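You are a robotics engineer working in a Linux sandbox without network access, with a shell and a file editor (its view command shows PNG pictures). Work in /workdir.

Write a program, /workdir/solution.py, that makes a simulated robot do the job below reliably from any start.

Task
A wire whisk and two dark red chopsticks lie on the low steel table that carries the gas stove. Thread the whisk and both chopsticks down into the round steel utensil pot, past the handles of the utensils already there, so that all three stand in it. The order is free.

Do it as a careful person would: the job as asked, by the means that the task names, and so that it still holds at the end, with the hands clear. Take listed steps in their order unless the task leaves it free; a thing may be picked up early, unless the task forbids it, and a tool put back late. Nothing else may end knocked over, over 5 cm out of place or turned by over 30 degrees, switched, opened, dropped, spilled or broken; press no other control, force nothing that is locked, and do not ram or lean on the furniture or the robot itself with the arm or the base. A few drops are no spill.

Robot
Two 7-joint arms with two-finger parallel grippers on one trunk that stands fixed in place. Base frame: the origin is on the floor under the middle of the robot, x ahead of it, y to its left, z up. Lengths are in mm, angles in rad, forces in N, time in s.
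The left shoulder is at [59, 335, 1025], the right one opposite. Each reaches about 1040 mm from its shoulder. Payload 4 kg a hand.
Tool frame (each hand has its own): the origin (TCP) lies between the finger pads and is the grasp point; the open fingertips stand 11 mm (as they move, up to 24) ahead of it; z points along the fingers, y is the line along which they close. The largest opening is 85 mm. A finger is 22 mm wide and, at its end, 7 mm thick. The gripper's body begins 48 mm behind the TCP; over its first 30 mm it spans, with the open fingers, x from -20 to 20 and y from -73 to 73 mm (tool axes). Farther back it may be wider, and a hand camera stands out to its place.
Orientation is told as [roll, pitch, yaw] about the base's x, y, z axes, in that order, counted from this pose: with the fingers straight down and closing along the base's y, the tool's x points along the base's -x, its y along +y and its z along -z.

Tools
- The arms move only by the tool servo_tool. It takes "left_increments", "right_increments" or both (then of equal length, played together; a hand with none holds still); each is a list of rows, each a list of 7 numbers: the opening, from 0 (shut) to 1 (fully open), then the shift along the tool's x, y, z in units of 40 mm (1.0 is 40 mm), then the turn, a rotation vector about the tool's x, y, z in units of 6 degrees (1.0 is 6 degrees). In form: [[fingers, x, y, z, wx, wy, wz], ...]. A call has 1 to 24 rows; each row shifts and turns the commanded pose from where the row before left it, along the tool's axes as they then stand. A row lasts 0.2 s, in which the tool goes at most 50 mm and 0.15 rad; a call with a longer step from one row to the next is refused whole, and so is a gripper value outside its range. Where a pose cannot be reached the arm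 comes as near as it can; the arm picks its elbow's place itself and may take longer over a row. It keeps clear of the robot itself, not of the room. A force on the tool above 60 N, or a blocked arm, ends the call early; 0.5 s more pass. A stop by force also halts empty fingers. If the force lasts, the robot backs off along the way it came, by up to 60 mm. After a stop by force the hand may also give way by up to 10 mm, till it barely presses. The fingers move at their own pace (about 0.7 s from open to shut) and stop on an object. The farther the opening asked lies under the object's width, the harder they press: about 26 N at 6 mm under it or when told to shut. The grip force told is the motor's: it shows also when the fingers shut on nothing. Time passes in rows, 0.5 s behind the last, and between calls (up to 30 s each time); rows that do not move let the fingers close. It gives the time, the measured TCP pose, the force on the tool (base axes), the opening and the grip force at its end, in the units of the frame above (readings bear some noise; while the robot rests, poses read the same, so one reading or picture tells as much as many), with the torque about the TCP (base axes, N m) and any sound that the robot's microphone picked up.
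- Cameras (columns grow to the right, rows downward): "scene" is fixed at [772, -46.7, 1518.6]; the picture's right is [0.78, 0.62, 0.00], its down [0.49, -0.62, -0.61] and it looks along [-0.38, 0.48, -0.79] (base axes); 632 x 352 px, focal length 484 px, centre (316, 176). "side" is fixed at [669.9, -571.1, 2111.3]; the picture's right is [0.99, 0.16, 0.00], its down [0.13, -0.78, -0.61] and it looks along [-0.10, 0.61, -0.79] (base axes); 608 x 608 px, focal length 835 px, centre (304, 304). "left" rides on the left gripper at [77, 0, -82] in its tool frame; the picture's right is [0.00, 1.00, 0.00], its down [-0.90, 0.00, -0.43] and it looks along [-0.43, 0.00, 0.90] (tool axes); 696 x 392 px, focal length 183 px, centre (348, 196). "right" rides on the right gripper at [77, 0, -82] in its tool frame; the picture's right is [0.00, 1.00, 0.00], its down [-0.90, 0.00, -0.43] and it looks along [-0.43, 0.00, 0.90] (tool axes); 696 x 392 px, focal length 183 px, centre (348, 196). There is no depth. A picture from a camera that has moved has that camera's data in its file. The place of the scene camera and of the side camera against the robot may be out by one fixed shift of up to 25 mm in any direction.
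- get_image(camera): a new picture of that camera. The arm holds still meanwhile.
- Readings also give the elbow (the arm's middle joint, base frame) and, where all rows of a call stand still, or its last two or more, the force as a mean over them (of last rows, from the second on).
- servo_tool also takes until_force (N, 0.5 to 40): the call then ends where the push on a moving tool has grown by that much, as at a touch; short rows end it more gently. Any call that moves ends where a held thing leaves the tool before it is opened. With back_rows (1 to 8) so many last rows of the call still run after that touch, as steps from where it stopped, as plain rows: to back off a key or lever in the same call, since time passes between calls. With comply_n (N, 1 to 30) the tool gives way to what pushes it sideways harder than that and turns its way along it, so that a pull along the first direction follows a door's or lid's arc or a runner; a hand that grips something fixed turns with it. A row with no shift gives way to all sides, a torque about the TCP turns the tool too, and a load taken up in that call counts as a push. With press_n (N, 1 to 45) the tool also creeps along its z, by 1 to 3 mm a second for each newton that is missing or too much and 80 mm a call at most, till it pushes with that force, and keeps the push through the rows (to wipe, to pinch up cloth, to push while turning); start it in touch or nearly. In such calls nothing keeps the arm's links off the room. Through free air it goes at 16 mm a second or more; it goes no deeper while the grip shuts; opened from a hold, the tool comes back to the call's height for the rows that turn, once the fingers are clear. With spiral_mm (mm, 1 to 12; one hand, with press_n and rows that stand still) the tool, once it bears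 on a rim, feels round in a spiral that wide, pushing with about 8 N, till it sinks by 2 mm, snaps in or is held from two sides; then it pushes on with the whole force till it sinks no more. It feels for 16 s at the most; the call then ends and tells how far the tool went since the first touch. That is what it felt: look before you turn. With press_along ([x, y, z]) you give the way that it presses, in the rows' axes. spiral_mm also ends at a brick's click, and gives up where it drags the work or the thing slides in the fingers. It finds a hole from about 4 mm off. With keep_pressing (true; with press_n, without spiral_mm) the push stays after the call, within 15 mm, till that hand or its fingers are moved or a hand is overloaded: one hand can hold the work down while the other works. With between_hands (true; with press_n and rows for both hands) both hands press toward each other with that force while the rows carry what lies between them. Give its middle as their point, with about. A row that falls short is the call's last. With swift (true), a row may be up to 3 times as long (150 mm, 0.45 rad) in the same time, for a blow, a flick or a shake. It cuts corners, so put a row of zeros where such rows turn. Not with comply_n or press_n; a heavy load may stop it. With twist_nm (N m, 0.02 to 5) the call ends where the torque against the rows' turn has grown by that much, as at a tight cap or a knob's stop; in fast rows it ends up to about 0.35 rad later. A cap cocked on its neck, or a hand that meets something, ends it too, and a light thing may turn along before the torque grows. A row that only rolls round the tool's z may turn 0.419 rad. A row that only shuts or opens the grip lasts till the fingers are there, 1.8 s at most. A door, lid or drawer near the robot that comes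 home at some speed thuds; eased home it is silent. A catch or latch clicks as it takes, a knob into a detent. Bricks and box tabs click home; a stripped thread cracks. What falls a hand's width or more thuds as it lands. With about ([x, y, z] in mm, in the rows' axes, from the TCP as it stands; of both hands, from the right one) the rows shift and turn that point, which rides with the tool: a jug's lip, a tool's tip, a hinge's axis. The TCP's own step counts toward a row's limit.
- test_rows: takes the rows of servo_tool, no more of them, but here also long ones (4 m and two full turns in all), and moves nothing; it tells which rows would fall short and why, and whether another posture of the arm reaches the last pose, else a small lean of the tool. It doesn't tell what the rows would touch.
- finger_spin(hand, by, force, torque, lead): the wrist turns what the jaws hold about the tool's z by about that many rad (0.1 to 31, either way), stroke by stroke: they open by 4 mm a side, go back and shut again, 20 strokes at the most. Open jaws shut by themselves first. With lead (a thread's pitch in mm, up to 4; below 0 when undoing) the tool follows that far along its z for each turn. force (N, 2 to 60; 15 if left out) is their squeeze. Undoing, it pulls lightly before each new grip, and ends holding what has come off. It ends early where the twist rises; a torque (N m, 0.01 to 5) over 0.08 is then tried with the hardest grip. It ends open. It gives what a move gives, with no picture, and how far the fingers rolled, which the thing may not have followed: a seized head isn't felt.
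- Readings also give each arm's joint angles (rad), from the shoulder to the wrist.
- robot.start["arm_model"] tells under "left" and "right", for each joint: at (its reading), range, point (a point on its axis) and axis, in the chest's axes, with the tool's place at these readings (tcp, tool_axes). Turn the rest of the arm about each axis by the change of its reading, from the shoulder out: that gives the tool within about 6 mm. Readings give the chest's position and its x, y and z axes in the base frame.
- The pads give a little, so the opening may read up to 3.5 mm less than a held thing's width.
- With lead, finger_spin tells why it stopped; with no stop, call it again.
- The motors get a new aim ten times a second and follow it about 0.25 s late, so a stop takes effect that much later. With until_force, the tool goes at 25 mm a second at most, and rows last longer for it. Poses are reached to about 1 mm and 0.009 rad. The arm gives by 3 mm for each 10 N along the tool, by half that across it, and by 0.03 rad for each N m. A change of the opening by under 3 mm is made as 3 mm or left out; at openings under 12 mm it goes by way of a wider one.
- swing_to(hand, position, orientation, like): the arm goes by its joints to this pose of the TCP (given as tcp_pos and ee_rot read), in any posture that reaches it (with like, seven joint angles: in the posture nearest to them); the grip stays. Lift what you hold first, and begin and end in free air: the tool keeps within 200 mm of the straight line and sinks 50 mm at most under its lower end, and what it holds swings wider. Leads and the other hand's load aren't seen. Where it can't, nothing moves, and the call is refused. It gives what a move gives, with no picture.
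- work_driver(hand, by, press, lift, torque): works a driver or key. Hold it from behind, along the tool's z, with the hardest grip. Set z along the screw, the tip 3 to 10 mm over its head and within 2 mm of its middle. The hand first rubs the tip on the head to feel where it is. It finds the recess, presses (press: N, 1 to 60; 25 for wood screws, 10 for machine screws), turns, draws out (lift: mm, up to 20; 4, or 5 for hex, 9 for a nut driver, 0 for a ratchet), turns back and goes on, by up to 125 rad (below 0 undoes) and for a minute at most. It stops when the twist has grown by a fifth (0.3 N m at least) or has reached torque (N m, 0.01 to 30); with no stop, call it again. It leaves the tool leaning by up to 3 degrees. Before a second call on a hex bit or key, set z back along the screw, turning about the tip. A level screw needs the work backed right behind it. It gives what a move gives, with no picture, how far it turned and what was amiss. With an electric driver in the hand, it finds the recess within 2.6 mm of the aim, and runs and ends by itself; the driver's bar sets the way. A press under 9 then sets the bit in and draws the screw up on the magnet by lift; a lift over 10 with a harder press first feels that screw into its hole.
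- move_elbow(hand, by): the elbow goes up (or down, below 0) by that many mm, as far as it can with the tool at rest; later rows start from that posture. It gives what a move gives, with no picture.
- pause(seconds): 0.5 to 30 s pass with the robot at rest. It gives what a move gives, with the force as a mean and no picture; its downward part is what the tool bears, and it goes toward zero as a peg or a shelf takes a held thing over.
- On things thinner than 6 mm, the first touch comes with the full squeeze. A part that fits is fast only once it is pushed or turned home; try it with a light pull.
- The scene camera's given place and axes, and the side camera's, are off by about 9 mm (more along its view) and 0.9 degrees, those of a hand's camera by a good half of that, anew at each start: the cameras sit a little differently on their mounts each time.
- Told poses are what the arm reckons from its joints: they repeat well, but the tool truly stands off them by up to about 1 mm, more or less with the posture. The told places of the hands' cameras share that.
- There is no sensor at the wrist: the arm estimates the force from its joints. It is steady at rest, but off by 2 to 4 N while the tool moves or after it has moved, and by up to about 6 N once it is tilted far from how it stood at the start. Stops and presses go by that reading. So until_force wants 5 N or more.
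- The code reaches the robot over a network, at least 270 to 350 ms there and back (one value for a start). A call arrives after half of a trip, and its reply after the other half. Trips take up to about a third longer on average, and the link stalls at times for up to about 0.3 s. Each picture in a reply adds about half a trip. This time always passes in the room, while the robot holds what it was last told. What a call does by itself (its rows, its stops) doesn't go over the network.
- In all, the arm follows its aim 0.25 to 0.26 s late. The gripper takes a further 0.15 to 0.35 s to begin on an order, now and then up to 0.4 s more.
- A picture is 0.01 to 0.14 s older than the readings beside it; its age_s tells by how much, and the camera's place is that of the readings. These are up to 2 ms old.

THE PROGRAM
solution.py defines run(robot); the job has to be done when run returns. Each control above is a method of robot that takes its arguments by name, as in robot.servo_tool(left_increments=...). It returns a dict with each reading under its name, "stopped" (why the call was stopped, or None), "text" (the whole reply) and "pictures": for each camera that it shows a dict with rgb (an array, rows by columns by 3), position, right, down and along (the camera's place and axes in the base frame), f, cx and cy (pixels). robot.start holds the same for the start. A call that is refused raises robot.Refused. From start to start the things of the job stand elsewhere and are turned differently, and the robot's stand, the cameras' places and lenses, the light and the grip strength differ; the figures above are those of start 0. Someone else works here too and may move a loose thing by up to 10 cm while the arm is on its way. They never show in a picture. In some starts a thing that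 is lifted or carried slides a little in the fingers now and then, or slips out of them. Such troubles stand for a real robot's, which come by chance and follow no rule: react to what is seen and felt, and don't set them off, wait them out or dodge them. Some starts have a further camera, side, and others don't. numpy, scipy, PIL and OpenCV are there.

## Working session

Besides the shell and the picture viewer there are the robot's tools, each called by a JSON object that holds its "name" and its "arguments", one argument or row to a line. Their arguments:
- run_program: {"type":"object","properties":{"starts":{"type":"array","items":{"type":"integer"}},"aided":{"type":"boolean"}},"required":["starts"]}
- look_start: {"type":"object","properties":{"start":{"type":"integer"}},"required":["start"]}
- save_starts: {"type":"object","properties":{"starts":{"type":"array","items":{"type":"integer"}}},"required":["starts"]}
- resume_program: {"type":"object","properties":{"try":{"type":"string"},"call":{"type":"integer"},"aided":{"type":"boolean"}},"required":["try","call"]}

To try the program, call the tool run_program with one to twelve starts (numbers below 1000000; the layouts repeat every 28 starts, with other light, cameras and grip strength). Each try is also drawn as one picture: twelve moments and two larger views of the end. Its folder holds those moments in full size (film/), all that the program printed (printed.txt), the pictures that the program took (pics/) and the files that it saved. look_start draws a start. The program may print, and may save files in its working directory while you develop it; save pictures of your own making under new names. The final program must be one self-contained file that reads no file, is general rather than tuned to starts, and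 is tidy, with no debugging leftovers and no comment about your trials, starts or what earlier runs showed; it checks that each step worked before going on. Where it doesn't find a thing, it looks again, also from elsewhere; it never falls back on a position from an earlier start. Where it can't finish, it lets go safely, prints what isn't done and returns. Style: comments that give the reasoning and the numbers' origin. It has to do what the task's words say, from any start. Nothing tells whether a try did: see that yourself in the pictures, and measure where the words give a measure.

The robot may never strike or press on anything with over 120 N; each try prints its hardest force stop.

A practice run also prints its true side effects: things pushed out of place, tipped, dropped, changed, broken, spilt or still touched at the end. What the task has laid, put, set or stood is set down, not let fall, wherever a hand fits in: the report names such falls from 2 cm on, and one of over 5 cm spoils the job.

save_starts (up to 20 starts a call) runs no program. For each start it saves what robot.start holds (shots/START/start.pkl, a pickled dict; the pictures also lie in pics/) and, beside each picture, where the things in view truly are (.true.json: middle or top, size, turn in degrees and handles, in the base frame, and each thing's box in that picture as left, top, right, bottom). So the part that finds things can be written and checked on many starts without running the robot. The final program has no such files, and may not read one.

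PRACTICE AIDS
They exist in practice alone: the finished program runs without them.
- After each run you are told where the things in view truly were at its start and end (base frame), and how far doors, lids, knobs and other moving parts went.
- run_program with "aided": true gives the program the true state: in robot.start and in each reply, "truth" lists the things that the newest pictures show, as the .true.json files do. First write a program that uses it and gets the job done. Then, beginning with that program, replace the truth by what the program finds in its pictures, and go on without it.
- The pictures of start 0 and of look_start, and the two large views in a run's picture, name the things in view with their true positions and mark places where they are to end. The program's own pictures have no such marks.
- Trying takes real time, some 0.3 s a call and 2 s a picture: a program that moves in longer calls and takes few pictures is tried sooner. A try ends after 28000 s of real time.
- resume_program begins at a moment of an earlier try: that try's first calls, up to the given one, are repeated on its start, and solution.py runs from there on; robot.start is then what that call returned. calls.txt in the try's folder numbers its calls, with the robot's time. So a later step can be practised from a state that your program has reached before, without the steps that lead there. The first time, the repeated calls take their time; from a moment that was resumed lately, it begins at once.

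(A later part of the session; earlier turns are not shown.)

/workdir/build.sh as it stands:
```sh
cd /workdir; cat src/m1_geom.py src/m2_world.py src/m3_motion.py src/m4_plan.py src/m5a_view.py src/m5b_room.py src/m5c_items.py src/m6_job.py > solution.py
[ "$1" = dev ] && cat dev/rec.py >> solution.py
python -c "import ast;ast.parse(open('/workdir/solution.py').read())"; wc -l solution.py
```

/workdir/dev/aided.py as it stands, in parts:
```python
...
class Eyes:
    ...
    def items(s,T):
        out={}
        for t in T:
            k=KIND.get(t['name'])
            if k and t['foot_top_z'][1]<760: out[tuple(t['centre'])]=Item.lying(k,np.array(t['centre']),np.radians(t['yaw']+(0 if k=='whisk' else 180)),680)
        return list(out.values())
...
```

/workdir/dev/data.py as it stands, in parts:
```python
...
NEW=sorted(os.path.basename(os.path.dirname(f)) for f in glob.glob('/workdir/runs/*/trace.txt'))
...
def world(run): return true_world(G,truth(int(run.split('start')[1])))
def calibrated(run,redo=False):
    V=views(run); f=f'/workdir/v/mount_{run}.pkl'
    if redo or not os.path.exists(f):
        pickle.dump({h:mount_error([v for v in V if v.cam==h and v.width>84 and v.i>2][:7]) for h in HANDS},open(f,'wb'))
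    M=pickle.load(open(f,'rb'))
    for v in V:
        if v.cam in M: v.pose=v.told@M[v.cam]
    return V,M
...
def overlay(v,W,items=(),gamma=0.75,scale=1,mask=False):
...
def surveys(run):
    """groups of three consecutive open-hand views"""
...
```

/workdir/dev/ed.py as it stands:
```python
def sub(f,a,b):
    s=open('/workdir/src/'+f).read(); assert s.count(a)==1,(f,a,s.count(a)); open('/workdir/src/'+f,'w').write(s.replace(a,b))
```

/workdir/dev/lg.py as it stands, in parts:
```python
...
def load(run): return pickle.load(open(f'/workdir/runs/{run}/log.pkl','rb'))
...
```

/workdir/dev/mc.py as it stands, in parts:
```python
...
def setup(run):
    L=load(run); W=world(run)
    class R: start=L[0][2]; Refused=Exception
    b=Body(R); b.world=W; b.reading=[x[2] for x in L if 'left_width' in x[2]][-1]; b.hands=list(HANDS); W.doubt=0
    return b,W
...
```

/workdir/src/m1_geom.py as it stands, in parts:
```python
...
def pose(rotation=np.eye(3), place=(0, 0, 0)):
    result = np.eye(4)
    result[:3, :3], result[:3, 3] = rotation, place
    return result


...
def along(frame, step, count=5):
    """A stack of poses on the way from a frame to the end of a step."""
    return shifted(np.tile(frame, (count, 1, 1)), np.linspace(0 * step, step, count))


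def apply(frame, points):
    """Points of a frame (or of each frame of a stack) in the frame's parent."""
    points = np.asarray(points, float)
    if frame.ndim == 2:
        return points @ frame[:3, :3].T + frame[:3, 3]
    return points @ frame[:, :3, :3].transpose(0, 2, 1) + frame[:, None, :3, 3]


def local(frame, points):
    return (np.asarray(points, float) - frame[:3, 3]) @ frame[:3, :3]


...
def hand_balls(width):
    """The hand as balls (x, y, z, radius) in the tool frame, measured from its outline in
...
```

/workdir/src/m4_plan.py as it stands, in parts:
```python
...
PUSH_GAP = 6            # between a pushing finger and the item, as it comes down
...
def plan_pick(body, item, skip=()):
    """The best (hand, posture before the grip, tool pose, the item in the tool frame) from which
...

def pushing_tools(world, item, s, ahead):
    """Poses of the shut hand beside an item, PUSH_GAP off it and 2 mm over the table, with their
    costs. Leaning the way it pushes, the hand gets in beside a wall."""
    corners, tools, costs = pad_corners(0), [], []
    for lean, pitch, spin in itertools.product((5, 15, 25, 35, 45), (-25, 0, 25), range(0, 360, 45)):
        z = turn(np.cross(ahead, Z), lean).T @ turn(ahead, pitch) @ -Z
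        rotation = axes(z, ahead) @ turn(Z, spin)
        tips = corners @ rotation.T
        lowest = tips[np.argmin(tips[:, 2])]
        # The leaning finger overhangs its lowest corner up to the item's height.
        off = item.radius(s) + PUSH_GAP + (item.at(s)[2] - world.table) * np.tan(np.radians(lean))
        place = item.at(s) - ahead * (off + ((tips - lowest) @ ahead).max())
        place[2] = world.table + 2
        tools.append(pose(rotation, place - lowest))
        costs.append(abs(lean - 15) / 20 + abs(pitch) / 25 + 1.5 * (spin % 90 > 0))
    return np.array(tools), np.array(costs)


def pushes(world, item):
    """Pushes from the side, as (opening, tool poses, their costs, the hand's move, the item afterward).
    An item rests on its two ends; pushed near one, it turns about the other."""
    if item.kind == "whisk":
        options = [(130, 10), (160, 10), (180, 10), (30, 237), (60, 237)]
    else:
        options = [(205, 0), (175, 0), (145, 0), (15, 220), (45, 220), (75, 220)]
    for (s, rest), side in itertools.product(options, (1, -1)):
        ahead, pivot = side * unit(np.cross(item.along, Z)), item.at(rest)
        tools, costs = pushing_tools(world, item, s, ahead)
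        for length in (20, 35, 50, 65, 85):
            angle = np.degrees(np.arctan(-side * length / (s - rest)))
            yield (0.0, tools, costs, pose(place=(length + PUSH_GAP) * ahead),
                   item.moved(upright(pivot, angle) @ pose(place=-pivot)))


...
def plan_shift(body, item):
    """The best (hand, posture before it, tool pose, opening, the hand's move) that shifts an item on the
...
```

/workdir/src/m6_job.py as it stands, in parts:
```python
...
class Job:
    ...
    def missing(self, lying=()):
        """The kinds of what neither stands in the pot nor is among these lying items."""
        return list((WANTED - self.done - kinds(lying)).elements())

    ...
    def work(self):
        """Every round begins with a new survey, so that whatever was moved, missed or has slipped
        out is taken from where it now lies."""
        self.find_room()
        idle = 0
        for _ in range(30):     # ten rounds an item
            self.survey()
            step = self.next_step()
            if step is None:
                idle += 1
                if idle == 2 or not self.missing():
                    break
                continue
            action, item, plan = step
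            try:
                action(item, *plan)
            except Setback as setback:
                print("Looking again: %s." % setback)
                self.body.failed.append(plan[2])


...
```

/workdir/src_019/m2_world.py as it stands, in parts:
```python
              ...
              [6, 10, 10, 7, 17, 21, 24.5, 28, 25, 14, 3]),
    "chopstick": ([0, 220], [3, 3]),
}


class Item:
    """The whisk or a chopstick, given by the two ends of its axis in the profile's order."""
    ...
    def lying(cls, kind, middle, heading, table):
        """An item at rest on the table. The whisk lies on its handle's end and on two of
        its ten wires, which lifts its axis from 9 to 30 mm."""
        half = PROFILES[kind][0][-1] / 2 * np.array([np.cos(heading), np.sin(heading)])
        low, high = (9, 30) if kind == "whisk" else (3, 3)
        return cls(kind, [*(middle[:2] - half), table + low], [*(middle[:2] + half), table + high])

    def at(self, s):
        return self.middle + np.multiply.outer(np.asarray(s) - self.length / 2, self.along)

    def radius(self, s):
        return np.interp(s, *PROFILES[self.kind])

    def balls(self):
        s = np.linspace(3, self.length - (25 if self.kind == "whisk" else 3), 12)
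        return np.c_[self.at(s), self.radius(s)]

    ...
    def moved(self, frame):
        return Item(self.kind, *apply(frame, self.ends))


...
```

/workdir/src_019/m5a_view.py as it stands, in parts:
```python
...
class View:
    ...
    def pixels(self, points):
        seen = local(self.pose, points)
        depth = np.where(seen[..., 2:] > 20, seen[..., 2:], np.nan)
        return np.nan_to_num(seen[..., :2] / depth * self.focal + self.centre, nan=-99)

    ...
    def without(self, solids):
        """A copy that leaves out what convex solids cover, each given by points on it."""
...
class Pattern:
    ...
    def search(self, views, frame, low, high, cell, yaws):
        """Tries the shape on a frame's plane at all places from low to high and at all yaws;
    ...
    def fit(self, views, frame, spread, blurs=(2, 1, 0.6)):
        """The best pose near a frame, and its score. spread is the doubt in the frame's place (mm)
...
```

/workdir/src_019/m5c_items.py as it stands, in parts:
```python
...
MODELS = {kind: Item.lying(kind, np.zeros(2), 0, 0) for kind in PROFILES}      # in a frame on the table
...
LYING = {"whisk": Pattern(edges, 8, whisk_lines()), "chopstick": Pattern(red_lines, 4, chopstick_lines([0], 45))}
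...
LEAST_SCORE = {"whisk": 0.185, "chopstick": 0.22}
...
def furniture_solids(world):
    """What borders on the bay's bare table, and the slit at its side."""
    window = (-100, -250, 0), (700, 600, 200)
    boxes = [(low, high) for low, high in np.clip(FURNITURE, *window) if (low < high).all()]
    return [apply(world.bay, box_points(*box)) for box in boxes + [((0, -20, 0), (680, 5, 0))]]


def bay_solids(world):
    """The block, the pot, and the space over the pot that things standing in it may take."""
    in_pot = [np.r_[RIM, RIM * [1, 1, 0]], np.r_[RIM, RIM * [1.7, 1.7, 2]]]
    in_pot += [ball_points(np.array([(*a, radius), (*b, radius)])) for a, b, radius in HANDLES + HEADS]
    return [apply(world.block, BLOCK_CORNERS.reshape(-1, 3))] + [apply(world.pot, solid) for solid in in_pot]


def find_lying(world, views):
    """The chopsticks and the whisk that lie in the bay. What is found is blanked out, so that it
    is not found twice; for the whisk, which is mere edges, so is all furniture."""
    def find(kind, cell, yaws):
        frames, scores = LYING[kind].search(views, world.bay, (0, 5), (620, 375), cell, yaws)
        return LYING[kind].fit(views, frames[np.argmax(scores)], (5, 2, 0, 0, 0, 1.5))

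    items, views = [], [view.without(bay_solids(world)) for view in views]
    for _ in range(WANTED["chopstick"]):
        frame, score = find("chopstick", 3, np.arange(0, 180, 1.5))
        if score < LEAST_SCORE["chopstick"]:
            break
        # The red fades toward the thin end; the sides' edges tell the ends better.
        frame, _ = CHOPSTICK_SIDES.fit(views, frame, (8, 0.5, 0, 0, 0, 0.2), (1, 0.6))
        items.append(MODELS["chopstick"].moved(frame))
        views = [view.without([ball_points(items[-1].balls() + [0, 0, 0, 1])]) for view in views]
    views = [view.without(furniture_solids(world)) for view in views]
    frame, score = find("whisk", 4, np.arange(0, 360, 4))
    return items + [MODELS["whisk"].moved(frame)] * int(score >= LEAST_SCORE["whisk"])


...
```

```bash
cd /workdir && python3 - <<'E'
import glob,re
n=0;tot=0
for f in sorted(glob.glob('runs/0*/trace.txt')):
    if int(f[5:8])<15: continue
    L=open(f).read().split('\n'); tot+=1; cur=None; out=[]
    for i,l in enumerate(L):
        m=re.match(r'#\d+ (pick|shift) (wh|ch)',l)
        if m: cur=m.group(2) if m.group(1)=='pick' else None
        if cur=='wh' and 'lay_back' in l:
            nxt=[x for x in L[i:] if 'find_lying' in x][:1]
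            w=re.findall(r'wh\[\[.*?\]\]',nxt[0]) if nxt else None
            acts=[x.split()[1]+(x.split()[7] if 'shift' in x else '') for x in L[i:] if re.match(r'#\d+ (pick|shift) wh',x)]
            why=[x for x in L[i:i+6] if 'Looking again' in x][:1]
            print(f[5:-10],w,acts,[x for x in L if 'All three' in x or 'Not set' in x],(why or [''])[0][15:60]); n+=1
print(n,tot)
E
sed -n '/^class View/,/^def mount_error/p' src/m5a_view.py
```

```text
015_start0 [] ['pick', 'pick'] ['All three stand in the pot.'] a swing ended early: stopped (left hand): the
015_start0 [] ['pick'] ['All three stand in the pot.'] a swing ended early: the hand is empty.
016_start21 ['wh[[28, 319], [315, 284]]'] ['pick'] ['All three stand in the pot.'] no clear way for the right arm.
016_start23 ['wh[[209, 294], [-77, 253]]'] ['pick', 'pick'] ['All three stand in the pot.'] a swing ended early: stopped (right hand): th
016_start23 ['wh[[298, 198], [9, 179]]'] ['pick'] ['All three stand in the pot.'] a swing ended early: stopped (right hand): th
016_start27 ['wh[[38, 230], [327, 237]]'] ['pick'] ['All three stand in the pot.'] a swing ended early: the hand is empty.
017_start29 ['wh[[287, 259], [-2, 247]]'] ['pick', 'pick'] ['All three stand in the pot.'] a swing ended early: the hand is empty.
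017_start29 ['wh[[273, 314], [-13, 274]]'] ['pick'] ['All three stand in the pot.'] a swing ended early: stopped (right hand): th
017_start33 ['wh[[58, 200], [346, 221]]'] ['pick'] ['All three stand in the pot.'] a swing ended early: the hand is empty.
019_start52 [] [] ['Not set into the pot: whisk.'] the whisk found no way down to the pot's floo
021_start101 ['wh[[320, 322], [35, 274]]'] ['pick'] ['All three stand in the pot.'] forced.
021_start110 ['wh[[54, 336], [331, 252]]'] ['pick'] ['All three stand in the pot.'] forced.
021_start119 ['wh[[204, 328], [74, 70]]'] ['pick'] ['All three stand in the pot.'] forced.
021_start128 ['wh[[309, 316], [53, 184]]'] ['pick'] ['All three stand in the pot.'] forced.
022_start133 ['wh[[260, 252], [83, 24]]'] ['pick'] ['All three stand in the pot.'] the whisk does not show over the pot.
022_start146 ['wh[[60, 240], [348, 218]]'] ['pick', 'pick', 'pick'] ['All three stand in the pot.'] the whisk did not come up with the hand.
022_start146 ['wh[[73, 50], [233, 291]]'] ['pick', 'pick'] ['All three stand in the pot.'] the whisk does not show over the pot.
17 56
class View:
    """A picture and where it was taken from; a hand's camera also has its tool's pose and opening."""

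    def __init__(self, picture, tool=None, width=None):
        self.rgb = np.asarray(picture["rgb"], np.uint8)
        self.told = pose(axes(picture["along"], np.array(picture["right"])), picture["position"])
        self.pose, self.tool = self.told, tool
        self.focal, self.centre = picture["f"], np.array([picture["cx"], picture["cy"]]) - 0.5
        shape = self.rgb.shape[:2]
        self.free = np.ones(shape, np.float32) if width is None else finger_mask(shape, width)
        # On the logarithm, an edge in the shade counts as much as one in the light.
        self.log = np.log(self.rgb.astype(np.float32) + 12)
        self.fields = {}

    def pixels(self, points):
        seen = local(self.pose, points)
        depth = np.where(seen[..., 2:] > 20, seen[..., 2:], np.nan)
        return np.nan_to_num(seen[..., :2] / depth * self.focal + self.centre, nan=-99)

    def sample(self, image, pixels):
        """An image's values between its pixels, zero outside it."""
        flat = pixels.reshape(-1, 2).astype(np.float32)
        block = np.r_[flat, np.zeros((-len(flat) % 1024, 2), np.float32)].reshape(-1, 1024, 2)
        values = cv2.remap(image, block, None, cv2.INTER_LINEAR)
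        return values.reshape(-1, *image.shape[2:])[:len(flat)].reshape(pixels.shape[:-1] + image.shape[2:])

    def sees(self, points):
        return self.sample(self.free, self.pixels(points)) > 0.99

    def without(self, solids):
        """A copy that leaves out what convex solids cover, each given by points on it."""
        cover = np.zeros(self.free.shape, np.uint8)
        for solid in solids:
            pixels = self.pixels(solid)
            pixels = pixels[(pixels != -99).all(1)].round().astype(np.int32)
            if len(pixels):
                cv2.fillConvexPoly(cover, cv2.convexHull(pixels), 1)
        view = copy.copy(self)
        view.free, view.fields = self.free * (cv2.dilate(cover, np.ones((5, 5))) == 0), {}
        return view

    def support(self, feature, points, directions, blur):
        """For each point, how clearly a feature runs through it in its direction (up to 1),
        and whether the view has the point at all."""
        if (feature, blur) not in self.fields:
            self.fields[feature, blur] = np.dstack(
                [cv2.GaussianBlur(feature(self.log), (0, 0), blur) * self.free[..., None], self.free])
        pixels = self.pixels(points)
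        run = self.pixels(points + directions) - pixels
        angle = 2 * np.arctan2(run[..., 1], run[..., 0])
        field = self.sample(self.fields[feature, blur], pixels)
        return field[..., 0] * np.cos(angle) + field[..., 1] * np.sin(angle), field[..., 2]


def edges(image):
    """Edges of a colour image as (cos, sin) of twice their direction, which makes dark-to-light
    and light-to-dark alike. The length tends to 1 for a step well over the grain."""
    smooth = cv2.GaussianBlur(image, (0, 0), 0.8)
    gx, gy = (cv2.Sobel(smooth, cv2.CV_32F, dx, 1 - dx, scale=1 / 8) for dx in (1, 0))
    field = np.dstack([(gy * gy - gx * gx).mean(2), (-2 * gx * gy).mean(2)])
    slope = np.sqrt((gx * gx + gy * gy).mean(2))[..., None]
    return field / (slope * (slope + 0.06) + 1e-6)


def red_lines(image):
    """Like edges, for thin red lines. The mix of the channels is zero on grey steel at any
    brightness and nearly so on wood; lacquer gives 0.6, and still 0.1 in a gleam."""
    red = cv2.GaussianBlur(image @ np.float32([1, -1.8, 0.8]), (0, 0), 1.8)
    xx, yy, xy = (cv2.Sobel(red, cv2.CV_32F, dx, 2 - dx, scale=1 / 4) for dx in (2, 0, 1))
    field = np.dstack([xx - yy, 2 * xy])
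    return field / (np.linalg.norm(field, axis=2, keepdims=True) + 0.01)


class Pattern:
    """Where a feature shows on a shape: lines (from, to, weight) in the shape's own frame,
    cut into points. A weight under zero marks where the feature must not show."""

    def __init__(self, feature, spacing, lines):
        points, directions, weights = [], [], []
        for a, b, weight in lines:
            span = np.subtract(b, a)
            n = int(np.linalg.norm(span) / spacing) + 1
            points += [a + span * (i + 0.5) / n for i in range(n)]
            directions += [unit(span)] * n
            weights += [weight] * n
        self.feature, self.points, self.directions = feature, np.array(points), np.array(directions)
        self.weights = np.array(weights) / np.maximum(weights, 0).sum()

    def score(self, views, frames, blur=1):
        """For a stack of poses, the mean support over the views that see each point."""
        points, directions = apply(frames, self.points), self.directions @ frames[:, :3, :3].transpose(0, 2, 1)
        total, count = np.sum([view.support(self.feature, points, directions, blur) for view in views], 0)
        return total / np.maximum(count, 1) @ self.weights

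    def search(self, views, frame, low, high, cell, yaws):
        """Tries the shape on a frame's plane at all places from low to high and at all yaws;
        gives the best pose at each yaw and its score. The pictures are laid flat at a few
        heights, so that each point of the pattern is one shifted copy of a flat picture."""
        reach = int(np.hypot(*self.points.T[:2]).max() / cell) + 1
        xs, ys = (np.arange(a - reach * cell, b + reach * cell, cell / 2) for a, b in zip(low, high))
        levels, fields = np.round(self.points[:, 2] / (4.5 * cell)), {}
        for level in set(levels):
            height = self.points[levels == level, 2].mean()
            grid = apply(frame, np.stack(np.broadcast_arrays(xs, ys[:, None], height), -1))
            total, count = 0, 0
            for view in views:
                seen = cv2.erode(view.sees(grid).astype(np.float32), np.ones((5, 5)))[..., None]
                total, count = total + self.feature(view.sample(view.log, view.pixels(grid))) * seen, count + seen
            field = cv2.GaussianBlur(total / np.maximum(count, 1), (0, 0), 1.5)[::2, ::2]
            fields[level] = field[..., 0] + 1j * field[..., 1]
        rows, columns = np.subtract(field.shape[:2], 2 * reach)
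        frames, scores = [], []
        for yaw in yaws:
            cells = np.round(self.points @ turn(Z, yaw).T / cell).astype(int) + reach
            runs = self.directions @ turn(Z, yaw).T @ [1, -1j, 0]
            score = sum(fields[level][j:j + rows, i:i + columns] * np.complex64(weight)
                        for (i, j, _), level, weight in zip(cells, levels, self.weights * runs ** 2)).real
            j, i = np.unravel_index(np.argmax(score), score.shape)
            frames.append(frame @ upright((xs[2 * (i + reach)], ys[2 * (j + reach)], 0), yaw))
            scores.append(score[j, i])
        return np.array(frames), np.array(scores)

    def fit(self, views, frame, spread, blurs=(2, 1, 0.6)):
        """The best pose near a frame, and its score. spread is the doubt in the frame's place (mm)
        and turn (degrees), along its own axes. Guesses are drawn in a cloud that follows the
        best of them and shrinks, while the pictures are sharpened."""
        mean, cloud = np.zeros(6), np.eye(6)
        for blur in np.repeat(blurs, 4):
            guesses = RNG.multivariate_normal(mean, cloud, 250)
            scores = self.score(views, frame @ small_moves(guesses * spread), blur)
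            best = guesses[np.argsort(0.002 * (guesses ** 2).sum(1) - scores)[:25]]
            cloud = np.cov(best.T) + 0.15 * cloud
            mean = best.mean(0)
        frames = frame @ small_moves(mean[None] * spread)
        return frames[0], self.score(views, frames)[0]


def small_moves(steps):
    """A stack of poses from shifts (mm) and rotation vectors (degrees)."""
    moves = np.tile(np.eye(4), (len(steps), 1, 1))
    moves[:, :3, 3], moves[:, :3, :3] = steps[:, :3], Rotation.from_rotvec(np.radians(steps[:, 3:])).as_matrix()
    return moves


# The open pads' edges in the tool frame, read from pictures: inner face, then the side that
# faces the camera.
PADS = Pattern(edges, 3, [(np.multiply(a, (1, side, 1)), np.multiply(b, (1, side, 1)), weight)
                          for side in (-1, 1) for a, b, weight in [
    ((-10.5, 42.6, -26.4), (-10.5, 42.6, 8), 1), ((-9.5, 42.6, 9), (9.5, 42.6, 9), 1),
    ((10.5, 44.4, -26.4), (10.5, 44.4, 9), 1), ((10.5, 49.4, -26.4), (10.5, 49.4, 9), 1),
    ((10.5, 43.6, 9), (10.5, 49.4, 9), 2), ((10.5, 43.6, -26.4), (10.5, 49.4, -26.4), 2)]])


def pads_in_camera(views):
    """The point between the open pads in the camera's frame, as seen and as told.
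    In the median of the views only the fingers stay sharp."""
    still = copy.copy(views[0])
    still.log, still.free = np.median([view.log for view in views], 0), np.ones_like(still.free)
    still.pose, still.fields = np.linalg.inv(still.tool) @ still.told, {}
    seen, _ = max((PADS.fit([still], pose(), (4, 4, 5, 0.4, 0.4, 0.4), (4, 2, 1, 0.6)) for _ in range(4)),
                  key=lambda fit: fit[1])
    middle = PADS.points.mean(0)
    return local(still.pose, apply(seen, middle)), local(still.pose, middle)


def mount_error(views):
```

```bash
cd /workdir/dev && cat > wb.py <<'E'
from data import *
from multiprocessing import Pool
def one(a):
    run,k=a
    W=world(run); vs=surveys(run)[k]
    T=[t for v in vs for t in (v.truth or []) if t['name']=='whisk' and t['centre'][2]<712]
    if not T or len(vs)<3: return None
    t=T[-1]; c=np.array(t['centre']); h=np.array(t['handles'][0])
    V=[v.without(bay_solids(W)) for v in vs]; B=[v.without(furniture_solids(W)) for v in V]
    P=LYING['whisk']; fr,sc=P.search(B,W.bay,(0,5),(620,375),4,np.arange(0,360,4))
    f0,s0=P.fit(B,fr[np.argmax(sc)],(5,2,0,0,0,1.5))
    out=[]
    for f in (f0,P.fit(V,f0,(3,5,0,0,0,2))[0],P.fit(B,f0,(3,5,0,0,0,2))[0]):
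        it=MODELS['whisk'].moved(f); out.append(local(W.bay,it.ends)[:,:2].round().astype(int).tolist())
    return run,k,local(W.bay,c)[:2].round().tolist(),local(W.bay,h)[:2].round().tolist(),t['yaw'],out,round(s0,2)
if __name__=='__main__':
    jobs=[('034_start2026',k) for k in range(3)]+[(r,k) for r in NEW if r[:3]=='030' for k in (0,1)]
    with Pool(4) as p:
        for r in p.imap(one,jobs):
            if r: print(*r,flush=True)
E
OMP_NUM_THREADS=1 timeout 550 python3 wb.py; nproc
```

```text
034_start2026 0 [244.0, 346.0] [324.0, 357.0] -180.0 [[[322, 19], [35, 53]], [[322, 21], [34, 35]], [[322, 18], [35, 53]]] 0.2
034_start2026 1 [244.0, 346.0] [324.0, 357.0] -180.0 [[[390, 349], [101, 343]], [[394, 356], [105, 351]], [[391, 355], [103, 344]]] 0.2
034_start2026 2 [218.0, 311.0] [299.0, 322.0] 180.0 [[[367, 328], [79, 309]], [[368, 328], [79, 309]], [[368, 328], [79, 309]]] 0.26
030_start2012 0 [192.0, 326.0] [269.0, 348.0] -166.0 [[[338, 357], [55, 301]], [[337, 366], [57, 292]], [[337, 365], [57, 293]]] 0.23
030_start2012 1 [192.0, 326.0] [269.0, 348.0] -166.0 [[[394, 18], [108, 64]], [[394, 20], [109, 64]], [[394, 18], [109, 65]]] 0.2
030_start2013 0 [195.0, 289.0] [275.0, 287.0] 177.0 [[[343, 281], [55, 297]], [[343, 281], [55, 296]], [[343, 281], [55, 297]]] 0.27
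030_start2013 1 [195.0, 289.0] [275.0, 287.0] 177.0 [[[341, 280], [53, 298]], [[341, 281], [53, 297]], [[341, 281], [53, 298]]] 0.28
030_start2014 0 [152.0, 279.0] [80.0, 244.0] 25.0 [[[18, 220], [281, 340]], [[17, 220], [280, 341]], [[18, 220], [281, 341]]] 0.27
030_start2014 1 [152.0, 279.0] [80.0, 244.0] 25.0 [[[24, 209], [279, 344]], [[23, 210], [279, 344]], [[24, 209], [279, 345]]] 0.29
030_start2015 0 [180.0, 230.0] [100.0, 228.0] 0.0 [[[34, 223], [323, 231]], [[33, 223], [322, 232]], [[34, 223], [323, 231]]] 0.27
030_start2015 1 [180.0, 230.0] [100.0, 228.0] 0.0 [[[34, 231], [323, 230]], [[33, 231], [322, 230]], [[34, 231], [323, 230]]] 0.25
030_start2016 0 [113.0, 277.0] [62.0, 337.0] -6.0 [[[14, 389], [199, 168]], [[12, 389], [199, 169]], [[17, 388], [201, 164]]] 0.22
030_start2016 1 [113.0, 277.0] [62.0, 337.0] -6.0 [[[272, 68], [-14, 31]], [[272, 68], [-14, 30]], [[272, 67], [-14, 31]]] 0.2
030_start2017 0 [146.0, 235.0] [226.0, 241.0] -177.0 [[[291, 244], [2, 228]], [[292, 243], [3, 229]], [[291, 244], [3, 228]]] 0.26
030_start2017 1 [146.0, 235.0] [226.0, 241.0] -177.0 [[[288, 245], [0, 228]], [[293, 245], [4, 229]], [[288, 245], [0, 228]]] 0.23
030_start2018 0 [180.0, 230.0] [100.0, 228.0] 0.0 [[[33, 224], [322, 231]], [[33, 223], [322, 231]], [[33, 224], [322, 231]]] 0.27
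030_start2018 1 [180.0, 230.0] [100.0, 228.0] 0.0 [[[32, 230], [321, 231]], [[33, 223], [322, 232]], [[33, 223], [322, 232]]] 0.25
030_start2019 0 [190.0, 301.0] [110.0, 306.0] -5.0 [[[44, 311], [332, 283]], [[44, 312], [332, 282]], [[44, 312], [332, 282]]] 0.26
030_start2019 1 [190.0, 301.0] [110.0, 306.0] -5.0 [[[44, 307], [333, 291]], [[44, 307], [333, 290]], [[44, 307], [333, 290]]] 0.28
030_start2020 0 [134.0, 282.0] [211.0, 303.0] -167.0 [[[276, 316], [-5, 249]], [[276, 316], [-5, 249]], [[276, 316], [-5, 249]]] 0.27
030_start2020 1 [134.0, 282.0] [211.0, 303.0] -167.0 [[[276, 318], [-4, 249]], [[275, 318], [-5, 250]], [[276, 319], [-4, 249]]] 0.27
030_start2021 0 [180.0, 230.0] [100.0, 228.0] 0.0 [[[31, 230], [320, 229]], [[31, 230], [320, 229]], [[31, 230], [320, 229]]] 0.25
030_start2021 1 [180.0, 230.0] [100.0, 228.0] 0.0 [[[34, 227], [323, 234]], [[33, 227], [322, 234]], [[34, 227], [322, 234]]] 0.27
030_start2022 0 [180.0, 230.0] [100.0, 228.0] 0.0 [[[34, 227], [323, 232]], [[33, 227], [322, 233]], [[34, 227], [323, 232]]] 0.25
030_start2022 1 [180.0, 230.0] [100.0, 228.0] 0.0 [[[33, 231], [322, 230]], [[32, 231], [321, 231]], [[33, 231], [322, 231]]] 0.25
030_start2023 0 [106.0, 229.0] [61.0, 295.0] -58.0 [[[23, 351], [179, 108]], [[23, 351], [179, 108]], [[23, 351], [179, 108]]] 0.3
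030_start2023 1 [106.0, 229.0] [61.0, 295.0] -58.0 [[[24, 352], [180, 109]], [[23, 352], [181, 109]], [[24, 352], [180, 109]]] 0.27
2
```

```bash
cd /workdir/dev && cat > mc4.py <<'E'
from mc import *
from multiprocessing import Pool
def wall_cases(W,n,seed):
    """whisks rolled up against the stove, worktop or block"""
    rng=np.random.default_rng(seed); out=[]; W.lying=[]
    def gap(it): return W.gap(pose()[None],it.balls(),('table',))[0]
    while len(out)<n:
        a=rng.normal()*.15+np.pi*rng.integers(2); m=np.array([rng.uniform(150,290),rng.uniform(250,300),0])
        mk=lambda m:Item.lying('whisk',apply(W.bay,m),a+np.arctan2(W.bay[1,0],W.bay[0,0]),W.table)
        if gap(mk(m))<0: continue
        while gap(mk(m+[0,1,0]))>0: m=m+[0,1,0]
        out.append(mk(m-[0,rng.uniform(0,3),0]))
    return out
def one(a):
    run,i=a; b,W=setup(run); it=wall_cases(W,i+1,5)[i]; W.lying=[it]; t0=time.time()
    if plan_pick(b,it): r='pick'; x=''
    else:
        p=plan_shift(b,it); r='none' if not p else 'drag' if p[3] else 'push'
        x='' if not p else 's%.0f room %.1f'%((apply(p[2],Z*15)-it.ends[0])@it.along,W.gap(p[2][None],hand_balls(p[3]),('table',it))[0])
    return r,run[-4:],local(W.bay,it.ends)[:,:2].round().astype(int).tolist(),x,'%.0fs'%(time.time()-t0)
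if __name__=='__main__':
    c=collections.Counter()
    with Pool(4) as p:
        for r in p.imap(one,[(run,i) for run in ('034_start2026','030_start2012') for i in range(14)]):
            c[r[0]]+=1; print(*r,flush=True)
    print(c)
E
OMP_NUM_THREADS=1 timeout 550 python3 mc4.py
```

```text
none 2026 [[79, 366], [366, 332]]  3s
none 2026 [[352, 349], [63, 345]]  5s
push 2026 [[43, 283], [323, 353]] s123 room 20.1 5s
push 2026 [[301, 303], [16, 353]] s119 room 13.6 5s
drag 2026 [[303, 341], [14, 344]] s104 room 4.6 5s
drag 2026 [[292, 298], [8, 354]] s104 room 26.4 4s
none 2026 [[338, 365], [51, 334]]  3s
drag 2026 [[39, 342], [328, 344]] s79 room 4.9 4s
none 2026 [[345, 366], [59, 325]]  3s
drag 2026 [[371, 314], [85, 350]] s106 room 14.0 4s
none 2026 [[359, 364], [71, 336]]  3s
drag 2026 [[388, 366], [105, 308]] s107 room 4.1 3s
drag 2026 [[61, 323], [349, 349]] s79 room 15.8 4s
push 2026 [[315, 277], [37, 356]] s119 room 14.9 5s
none 2012 [[79, 366], [366, 332]]  2s
none 2012 [[352, 349], [63, 345]]  4s
push 2012 [[43, 283], [323, 353]] s123 room 20.1 5s
push 2012 [[301, 303], [16, 353]] s119 room 13.6 5s
drag 2012 [[303, 341], [14, 344]] s104 room 4.6 5s
drag 2012 [[292, 298], [8, 354]] s79 room 15.1 4s
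none 2012 [[338, 365], [51, 334]]  3s
drag 2012 [[39, 342], [328, 344]] s79 room 4.9 4s
none 2012 [[345, 366], [59, 325]]  3s
drag 2012 [[371, 314], [85, 350]] s106 room 14.0 4s
none 2012 [[359, 364], [71, 336]]  3s
drag 2012 [[388, 366], [105, 308]] s107 room 4.1 3s
drag 2012 [[61, 323], [349, 349]] s79 room 15.8 3s
push 2012 [[315, 277], [37, 356]] s137 room 18.2 3s
Counter({'drag': 12, 'none': 10, 'push': 6})
```

```bash
cd /workdir && cp -r src /tmp/src_031 && cp -r src src_031 && python3 - <<'E'
import sys; sys.path.insert(0,'dev')
from ed import sub
sub('m4_plan.py','''def pushing_tools(world, item, s, ahead):
    """Poses of the shut hand beside an item, PUSH_GAP off it and 2 mm over the table, with their
    costs. Leaning the way it pushes, the hand gets in beside a wall."""
''','''def pushing_tools(world, item, s, ahead, on_top):
    """Poses of the shut hand beside an item, PUSH_GAP off it and 2 mm over the table, with their
    costs. Leaning the way it pushes, the hand gets in beside a wall. Where the whisk leaves no room
    even for that, the fingertips' edge dips in between its top wires and takes them along."""
''')
sub('m4_plan.py','''        # The leaning finger overhangs its lowest corner up to the item's height.
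        off = item.radius(s) + PUSH_GAP + (item.at(s)[2] - world.table) * np.tan(np.radians(lean))
        place = item.at(s) - ahead * (off + ((tips - lowest) @ ahead).max())
        place[2] = world.table + 2
        tools.append(pose(rotation, place - lowest))
        costs.append(abs(lean - 15) / 20 + abs(pitch) / 25 + 1.5 * (spin % 90 > 0))
''','''        if on_top:
            # The top wires are 17 mm apart, which lets a square edge in by about 8 mm.
            place = item.at(s) + Z * (item.radius(s) - 8)
        else:
            # The leaning finger overhangs its lowest corner up to the item's height.
            off = item.radius(s) + PUSH_GAP + (item.at(s)[2] - world.table) * np.tan(np.radians(lean))
            place = item.at(s) - ahead * (off + ((tips - lowest) @ ahead).max())
            place[2] = world.table + 2
        tools.append(pose(rotation, place - lowest))
        costs.append(abs(lean - 15) / 20 + abs(pitch) / 25 + 1.5 * (spin % 90 > 0) + 3 * on_top)
''')
sub('m4_plan.py','options = [(130, 10), (160, 10), (180, 10), (30, 237), (60, 237)]','options = [(130, 10), (160, 10), (180, 10), (WIDEST, 10), (30, WIDEST), (60, WIDEST)]')
sub('m4_plan.py','tools, costs = pushing_tools(world, item, s, ahead)','tools, costs = pushing_tools(world, item, s, ahead, on_top=s == WIDEST)')
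sub('m2_world.py','''    "chopstick": ([0, 220], [3, 3]),
}
''','''    "chopstick": ([0, 220], [3, 3]),
}
WIDEST = 237        # where along the whisk its wires bulge most
''')
sub('m5c_items.py','''    def find(kind, cell, yaws):
''','''    def find(kind, views, cell, yaws):
''')
sub('m5c_items.py','find("chopstick", 3,','find("chopstick", views, 3,')
sub('m5c_items.py','''    views = [view.without(furniture_solids(world)) for view in views]
    frame, score = find("whisk", 4, np.arange(0, 360, 4))
    return items + [MODELS["whisk"].moved(frame)] * int(score >= LEAST_SCORE["whisk"])
''','''    frame, score = find("whisk", [view.without(furniture_solids(world)) for view in views], 4, np.arange(0, 360, 4))
    if score >= LEAST_SCORE["whisk"]:
        # Blanking a wall also hides the wires that show against it, which would push the fit off it.
        frame, _ = LYING["whisk"].fit(views, frame, (3, 5, 0, 0, 0, 2))
        items.append(MODELS["whisk"].moved(frame))
    return items
''')
sub('m6_job.py','''            if step is None:
                idle += 1
                if idle == 2 or not self.missing():
                    break
                continue
''','''            idle = 0 if step else idle + 1
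            if idle == 2 or not self.missing():
                break
            if step is None:
                continue
''')
E
sh build.sh dev; cd dev; OMP_NUM_THREADS=1 timeout 550 python3 mc4.py
```

```text
1630 solution.py
push 2026 [[79, 366], [366, 332]] s243 room 21.3 3s
push 2026 [[352, 349], [63, 345]] s247 room 11.8 6s
push 2026 [[43, 283], [323, 353]] s123 room 20.1 5s
push 2026 [[301, 303], [16, 353]] s119 room 13.6 6s
drag 2026 [[303, 341], [14, 344]] s104 room 4.6 5s
drag 2026 [[292, 298], [8, 354]] s104 room 26.4 4s
push 2026 [[338, 365], [51, 334]] s247 room 14.5 4s
push 2026 [[39, 342], [328, 344]] s239 room 13.0 5s
push 2026 [[345, 366], [59, 325]] s247 room 23.8 4s
drag 2026 [[371, 314], [85, 350]] s106 room 14.0 4s
push 2026 [[359, 364], [71, 336]] s247 room 14.3 4s
push 2026 [[388, 366], [105, 308]] s247 room 21.3 3s
drag 2026 [[61, 323], [349, 349]] s79 room 15.8 5s
push 2026 [[315, 277], [37, 356]] s119 room 14.9 6s
push 2012 [[79, 366], [366, 332]] s243 room 21.3 3s
push 2012 [[352, 349], [63, 345]] s247 room 11.8 5s
push 2012 [[43, 283], [323, 353]] s123 room 20.1 5s
push 2012 [[301, 303], [16, 353]] s119 room 13.6 5s
drag 2012 [[303, 341], [14, 344]] s104 room 4.6 5s
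drag 2012 [[292, 298], [8, 354]] s79 room 15.1 4s
push 2012 [[338, 365], [51, 334]] s247 room 14.5 4s
push 2012 [[39, 342], [328, 344]] s239 room 13.0 5s
push 2012 [[345, 366], [59, 325]] s247 room 23.8 4s
drag 2012 [[371, 314], [85, 350]] s106 room 14.0 4s
push 2012 [[359, 364], [71, 336]] s247 room 14.3 4s
push 2012 [[388, 366], [105, 308]] s247 room 21.3 3s
drag 2012 [[61, 323], [349, 349]] s79 room 15.8 3s
push 2012 [[315, 277], [37, 356]] s137 room 18.2 3s
Counter({'push': 20, 'drag': 8})
```

```bash
cd /workdir && python3 - <<'E'
import sys; sys.path.insert(0,'dev')
from ed import sub
sub('m5c_items.py',"# Blanking a wall also hides the wires that show against it, which would push the fit off it.","# Beside a blanked wall the search has only part of the whisk, and may be 10 mm off to the side.")
E
sh build.sh dev
```

```text
1630 solution.py
```

{"name": "resume_program", "arguments": {
  "try": "031_start2026",
  "call": 118,
  "aided": true
}}

```text
start 2026: the program ran to its end; ended at 1163 s after 359 calls; force stops 0; side effects: none; picture: runs/035_start2026/film.png
truly, at the start (base frame, mm): whisk middle [674.0, 62.0, 707.0], turned -160.0 degrees; utensil pot top [935.0, 15.0, 684.0], turned 0.0 degrees; red lacquer chopstick middle [701.0, -221.0, 683.0], turned -9.0 degrees; red lacquer chopstick middle [630.0, -120.0, 683.0], turned 0.0 degrees; near burner knob middle [532.0, 295.0, 789.0], turned to 0.0 degrees (shut 0.0, open 160.0); black wok middle [712.0, 236.0, 912.0], turned -132.0 degrees; glass wok lid middle [765.0, 295.0, 984.0], turned 0.0 degrees; slotted wooden block middle [845.0, -115.0, 750.0], turned 0.0 degrees
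truly, at the end (base frame, mm): whisk middle [943.0, 55.0, 813.0], turned 25.0 degrees; utensil pot top [935.0, 15.0, 684.0], turned 0.0 degrees; red lacquer chopstick middle [904.0, 38.0, 784.0], turned -106.0 degrees; red lacquer chopstick middle [912.0, 33.0, 780.0], turned -101.0 degrees; far burner knob middle [532.0, 630.0, 789.0], turned to 0.0 degrees (shut 0.0, open 160.0)
truly, parts that move: near burner knob turns from 0 (shut) to 160 (open) degrees: 0 at the start, 0 to 0 on the way, 0 at the end; far burner knob turns from 0 (shut) to 160 (open) degrees: 0 at the start, 0 to 0 on the way, 0 at the end; steel worktop first drawer slides from 0 (shut) to 464 (open) mm: 0 at the start, 0 to 0 on the way, 0 at the end; steel worktop first left door turns from 0 (shut) to 92 (open) degrees: 0 at the start, 0 to 0 on the way, 0 at the end
```

```bash
cd /workdir; cut -c1-190 runs/035_start2026/trace.txt | grep -v score_in_place; cd dev; python3 -c "
from data import *
W=world('035_start2026'); L=load('035_start2026'); last=None
for i,(n,kw,rep) in enumerate(L[:170]):
    w=[t for t in rep.get('truth') or [] if t['name']=='whisk']
    if n=='servo_tool' and i>68: print(i,'tcp',local(W.bay,rep['right_tcp_pos']).round(1),'F',np.round(rep['right_force']),rep['right_width'],kw.get('until_force'),(rep['stopped'] or '')[:50])
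    if w and w[0]['centre']!=last: last=w[0]['centre']; print(i,'   whisk',local(W.bay,last),local(W.bay,w[0]['handles'][0]))
"
```

```text
#13 place_furniture True n3 (497.5 -251.4 674.0|-0.1) (344.4 136.3 0.0|0.4) (434.1 265.0 0.0|-0.3)
#28 place_furniture True n7 (498.9 -250.2 680.0|-0.1) (345.1 135.9 0.0|-0.1) (435.3 265.5 0.0|0.6)
#56 place_furniture True n14 (499.0 -250.2 680.0|-0.1) (345.2 135.5 0.0|-0.2) (435.2 265.2 0.0|0.3)
#69 find_lying n3 ch[[20, 131], [240, 130]] ch[[312, 12], [94, 47]] wh[[385, 358], [97, 343]]
#69 shift wh[[385, 358], [97, 343]] right open0 wh[[388, 303], [100, 287]]
#77 lying_shift [-17.6, 14.0]
#95 find_lying n3 ch[[19, 131], [239, 131]] ch[[311, 11], [94, 47]] wh[[394, 357], [105, 346]]
#95 shift wh[[394, 357], [105, 346]] right open0 wh[[396, 301], [108, 290]]
#99 lying_shift [-5.7, -14.3]
#118 find_lying n3 ch[[311, 11], [94, 47]] ch[[20, 131], [240, 130]] wh[[390, 334], [102, 314]]
#118 shift wh[[390, 334], [102, 314]] right open34 wh[[364, 304], [75, 284]]
#123 lying_shift [0.1, -3.4]
#143 find_lying n3 ch[[19, 131], [239, 130]] ch[[310, 11], [93, 47]] wh[[362, 307], [74, 283]]
#143 pick wh[[362, 307], [74, 283]] right
#148 lying_shift [3.8, -4.7]
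#162 held_item p6.1 y-0.3 tip[199, -2, 31] -> p7.5 y-0.3 tip[199, -2, 32] 0.23 w43.7 foot[-10, 21, 180]
#165 held_item p7.5 y-0.3 tip[199, -2, 32] -> p7.4 y-0.3 tip[198, -2, 33] 0.12 w43.7 foot[-8, 22, 130]
#168 lower -4.6
#190 find_lying n3 ch[[311, 11], [93, 47]] ch[[20, 131], [240, 130]]
#190 pick ch[[20, 131], [240, 130]] right
#195 lying_shift [0.2, -0.4]
#201 lay_back 
Looking again: the chopstick did not come up with the hand.
#214 find_lying n3 ch[[310, 11], [93, 47]] ch[[7, 131], [227, 130]]
#214 pick ch[[7, 131], [227, 130]] right
#219 lying_shift [0.4, -0.1]
#231 held_item p10.3 y0.1 tip[183, 1, 56] -> p11.4 y0.1 tip[184, 1, 53] 0.33 w6.1 foot[-26, 1, 181]
#234 held_item p11.4 y0.1 tip[184, 1, 53] -> p11.3 y0.1 tip[184, 1, 53] 0.22 w6.1 foot[-22, 2, 129]
#236 lower 4.5
#257 find_lying n3 ch[[310, 11], [93, 47]]
#257 shift ch[[310, 11], [93, 47]] right open0 ch[[317, 52], [100, 87]]
#260 lying_shift [-0.3, 1.7]
#280 find_lying n3 ch[[310, 13], [102, 84]]
#280 pick ch[[310, 13], [102, 84]] right
#285 lying_shift [-0.2, -0.6]
  #292 swing r t1013 [706.1, -84.8, 848.2] F [0, 2, -1] w 0.0  stopped (right hand): the held thing left the tool; the commanded pose is now the measured
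#292 lay_back 
Looking again: a swing ended early: stopped (right hand): the held thing left the tool; the commanded pose is now the measured one.
#305 find_lying n3 ch[[284, 31], [150, 206]]
#305 pick ch[[284, 31], [150, 206]] right
#311 lying_shift [0.4, -0.3]
#326 held_item p0.1 y-0.4 tip[187, -1, 22] -> p1.0 y-0.4 tip[187, -1, 23] 0.42 w6.5 foot[-21, 2, 180]
#329 held_item p1.0 y-0.4 tip[187, -1, 23] -> p1.3 y-0.4 tip[187, -1, 23] 0.37 w6.5 foot[-23, 3, 130]
#331 lower 2.7
#351 find_lying n3 
All three stand in the pot.
calls 355 t 1162.7 cpu 74
0    whisk [244. 346.  17.] [324. 357.  14.]
73 tcp [-131.6 -302.3  514.9] F [ 1.  1. -1.] 0.0 None 
78 tcp [150.7 280.2 144.9] F [0. 1. 1.] 0.0 None 
79 tcp [144.8 326.8  80.1] F [ 1.  0. -1.] 0.0 8 
80 tcp [143.2 330.2  74.8] F [ 2. -0. -1.] 0.0 5 stopped in row 2 (right hand): the force on the to
80    whisk [244. 347.  17.] [324. 357.  14.]
81 tcp [143.4 329.9  74.7] F [ 2.  0. -2.] 0.0 5 stopped in row 1 (right hand): the force on the to
82 tcp [153.  273.3  75. ] F [ 1.  3. -3.] 0.0 8 
83 tcp [161.  222.8 149.3] F [0. 2. 0.] 0.0 None 
86 tcp [149.6 265.7 295.7] F [-0.  1.  0.] 85.1 None 
96 tcp [188.9  32.5 228.1] F [-1.  2.  0.] 0.0 None 
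100 tcp [168.4 284.3 132.5] F [ 0.  2. -0.] 0.0 None 
101 tcp [167.2 343.   73.2] F [2. 1. 3.] 0.0 8 
102 tcp [168.  346.6  71.8] F [2. 1. 3.] 0.0 5 stopped in row 2 (right hand): the force on the to
102    whisk [244. 346.  17.] [324. 357.  14.]
103 tcp [167.8 346.2  71.9] F [2. 1. 2.] 0.0 5 stopped in row 1 (right hand): the force on the to
104 tcp [167.5 289.8  70.6] F [ 0.  2. -1.] 0.0 8 
104    whisk [240. 323.  13.] [320. 330.  14.]
105 tcp [168.7 226.4 134.9] F [ 2.  2. -0.] 0.0 None 
109 tcp [149.4 265.7 295.8] F [ 0.  0. -3.] 85.1 None 
119 tcp [188.7  32.7 227.9] F [-0.  3. -2.] 33.4 None 
124 tcp [257.3 283.2 115. ] F [ 0.  0. -1.] 33.4 None 
125 tcp [278.6 316.   42.3] F [1. 2. 0.] 33.4 8 
126 tcp [281.5 319.2  35. ] F [1. 2. 1.] 33.4 5 
127 tcp [281.4 319.   34.5] F [ 1.  2. -0.] 20.9 None 
127    whisk [240. 324.  14.] [321. 329.  14.]
128 tcp [254.2 288.6  34.8] F [ 1.  3. -1.] 20.9 8 
128    whisk [213. 294.  14.] [294. 298.  14.]
129 tcp [254.2 288.8  34.6] F [1. 1. 0.] 33.4 None 
129    whisk [213. 295.  13.] [294. 299.  14.]
130 tcp [230.2 253.8 113.7] F [ 1.  2. -2.] 33.4 None 
134 tcp [149.9 265.7 295.4] F [ 0.  1. -1.] 85.1 None 
144 tcp [189.   32.9 227.7] F [-0.  1. -1.] 62.3 None 
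149 tcp [162.1 261.7 118.2] F [2. 1. 1.] 62.3 None 
150 tcp [163.2 287.4  38.8] F [ 1.  0. -0.] 62.3 8 
151 tcp [162.9 288.5  31.4] F [0. 1. 0.] 62.3 5 
152 tcp [162.8 288.5  32.2] F [0. 1. 1.] 43.7 None 
152    whisk [213. 295.  14.] [294. 299.  14.]
153 tcp [164.  289.1 121.6] F [-0.  1. -3.] 43.7 None 
153    whisk [214. 296. 103.] [295. 299. 103.]
154    whisk [238. 263. 202.] [297. 316. 219.]
155    whisk [326. 236. 251.] [350. 313. 253.]
156    whisk [378. 244. 339.] [373. 313. 297.]
157    whisk [417. 277. 326.] [393. 309. 255.]
158    whisk [445. 309. 327.] [431. 295. 248.]
160    whisk [444. 310. 327.] [431. 295. 248.]
163 tcp [434.2 310.3 378.7] F [-0.  1.  1.] 43.7 None 
163    whisk [444. 309. 326.] [431. 293. 248.]
164 tcp [433.6 312.4 329.6] F [1. 3. 1.] 43.7 5 
164    whisk [444. 310. 277.] [431. 295. 199.]
166 tcp [417.1 317.5 316.1] F [1. 2. 1.] 43.7 5 
166    whisk [427. 316. 264.] [413. 301. 185.]
167 tcp [405.1 299.6 198.9] F [1. 2. 3.] 43.7 5 
167    whisk [415. 298. 147.] [402. 284.  68.]
168 tcp [405.4 299.7 198.6] F [1. 2. 3.] 43.3 5 stopped in row 3 (right hand): the force on the to
168    whisk [415. 298. 146.] [402. 283.  68.]
169 tcp [405.4 299.5 199. ] F [1. 1. 1.] 43.3 None 
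169    whisk [415. 298. 147.] [401. 282.  68.]
```

```bash
cd /workdir/dev && python3 -c "
from data import *
run='035_start2026'; W=world(run); V,M=calibrated(run)
it=Item('whisk',apply(W.bay,[394,360,9]),apply(W.bay,[105,346,30]))
ims=[]
for v in V:
    if v.i in (77,99):
        im=overlay(v.without(bay_solids(W)),None,mask=True)
        for p in v.pixels(it.at(np.arange(0,290,20))): cv2.circle(im,tuple(int(x) for x in p),1,(0,255,0),-1)
        ims.append(im)
cv2.imwrite('/tmp/a.png',np.hstack(ims))
"; grep -h -A1 -E "^#[0-9]+ shift wh" ../runs/0[12]*/trace.txt ../runs/030*/trace.txt | grep lying_shift | cut -d' ' -f3- | tr '\n' ' '
```

```text
[3.4, -0.6] [3.1, -3.5] [9.1, 2.0] 
```

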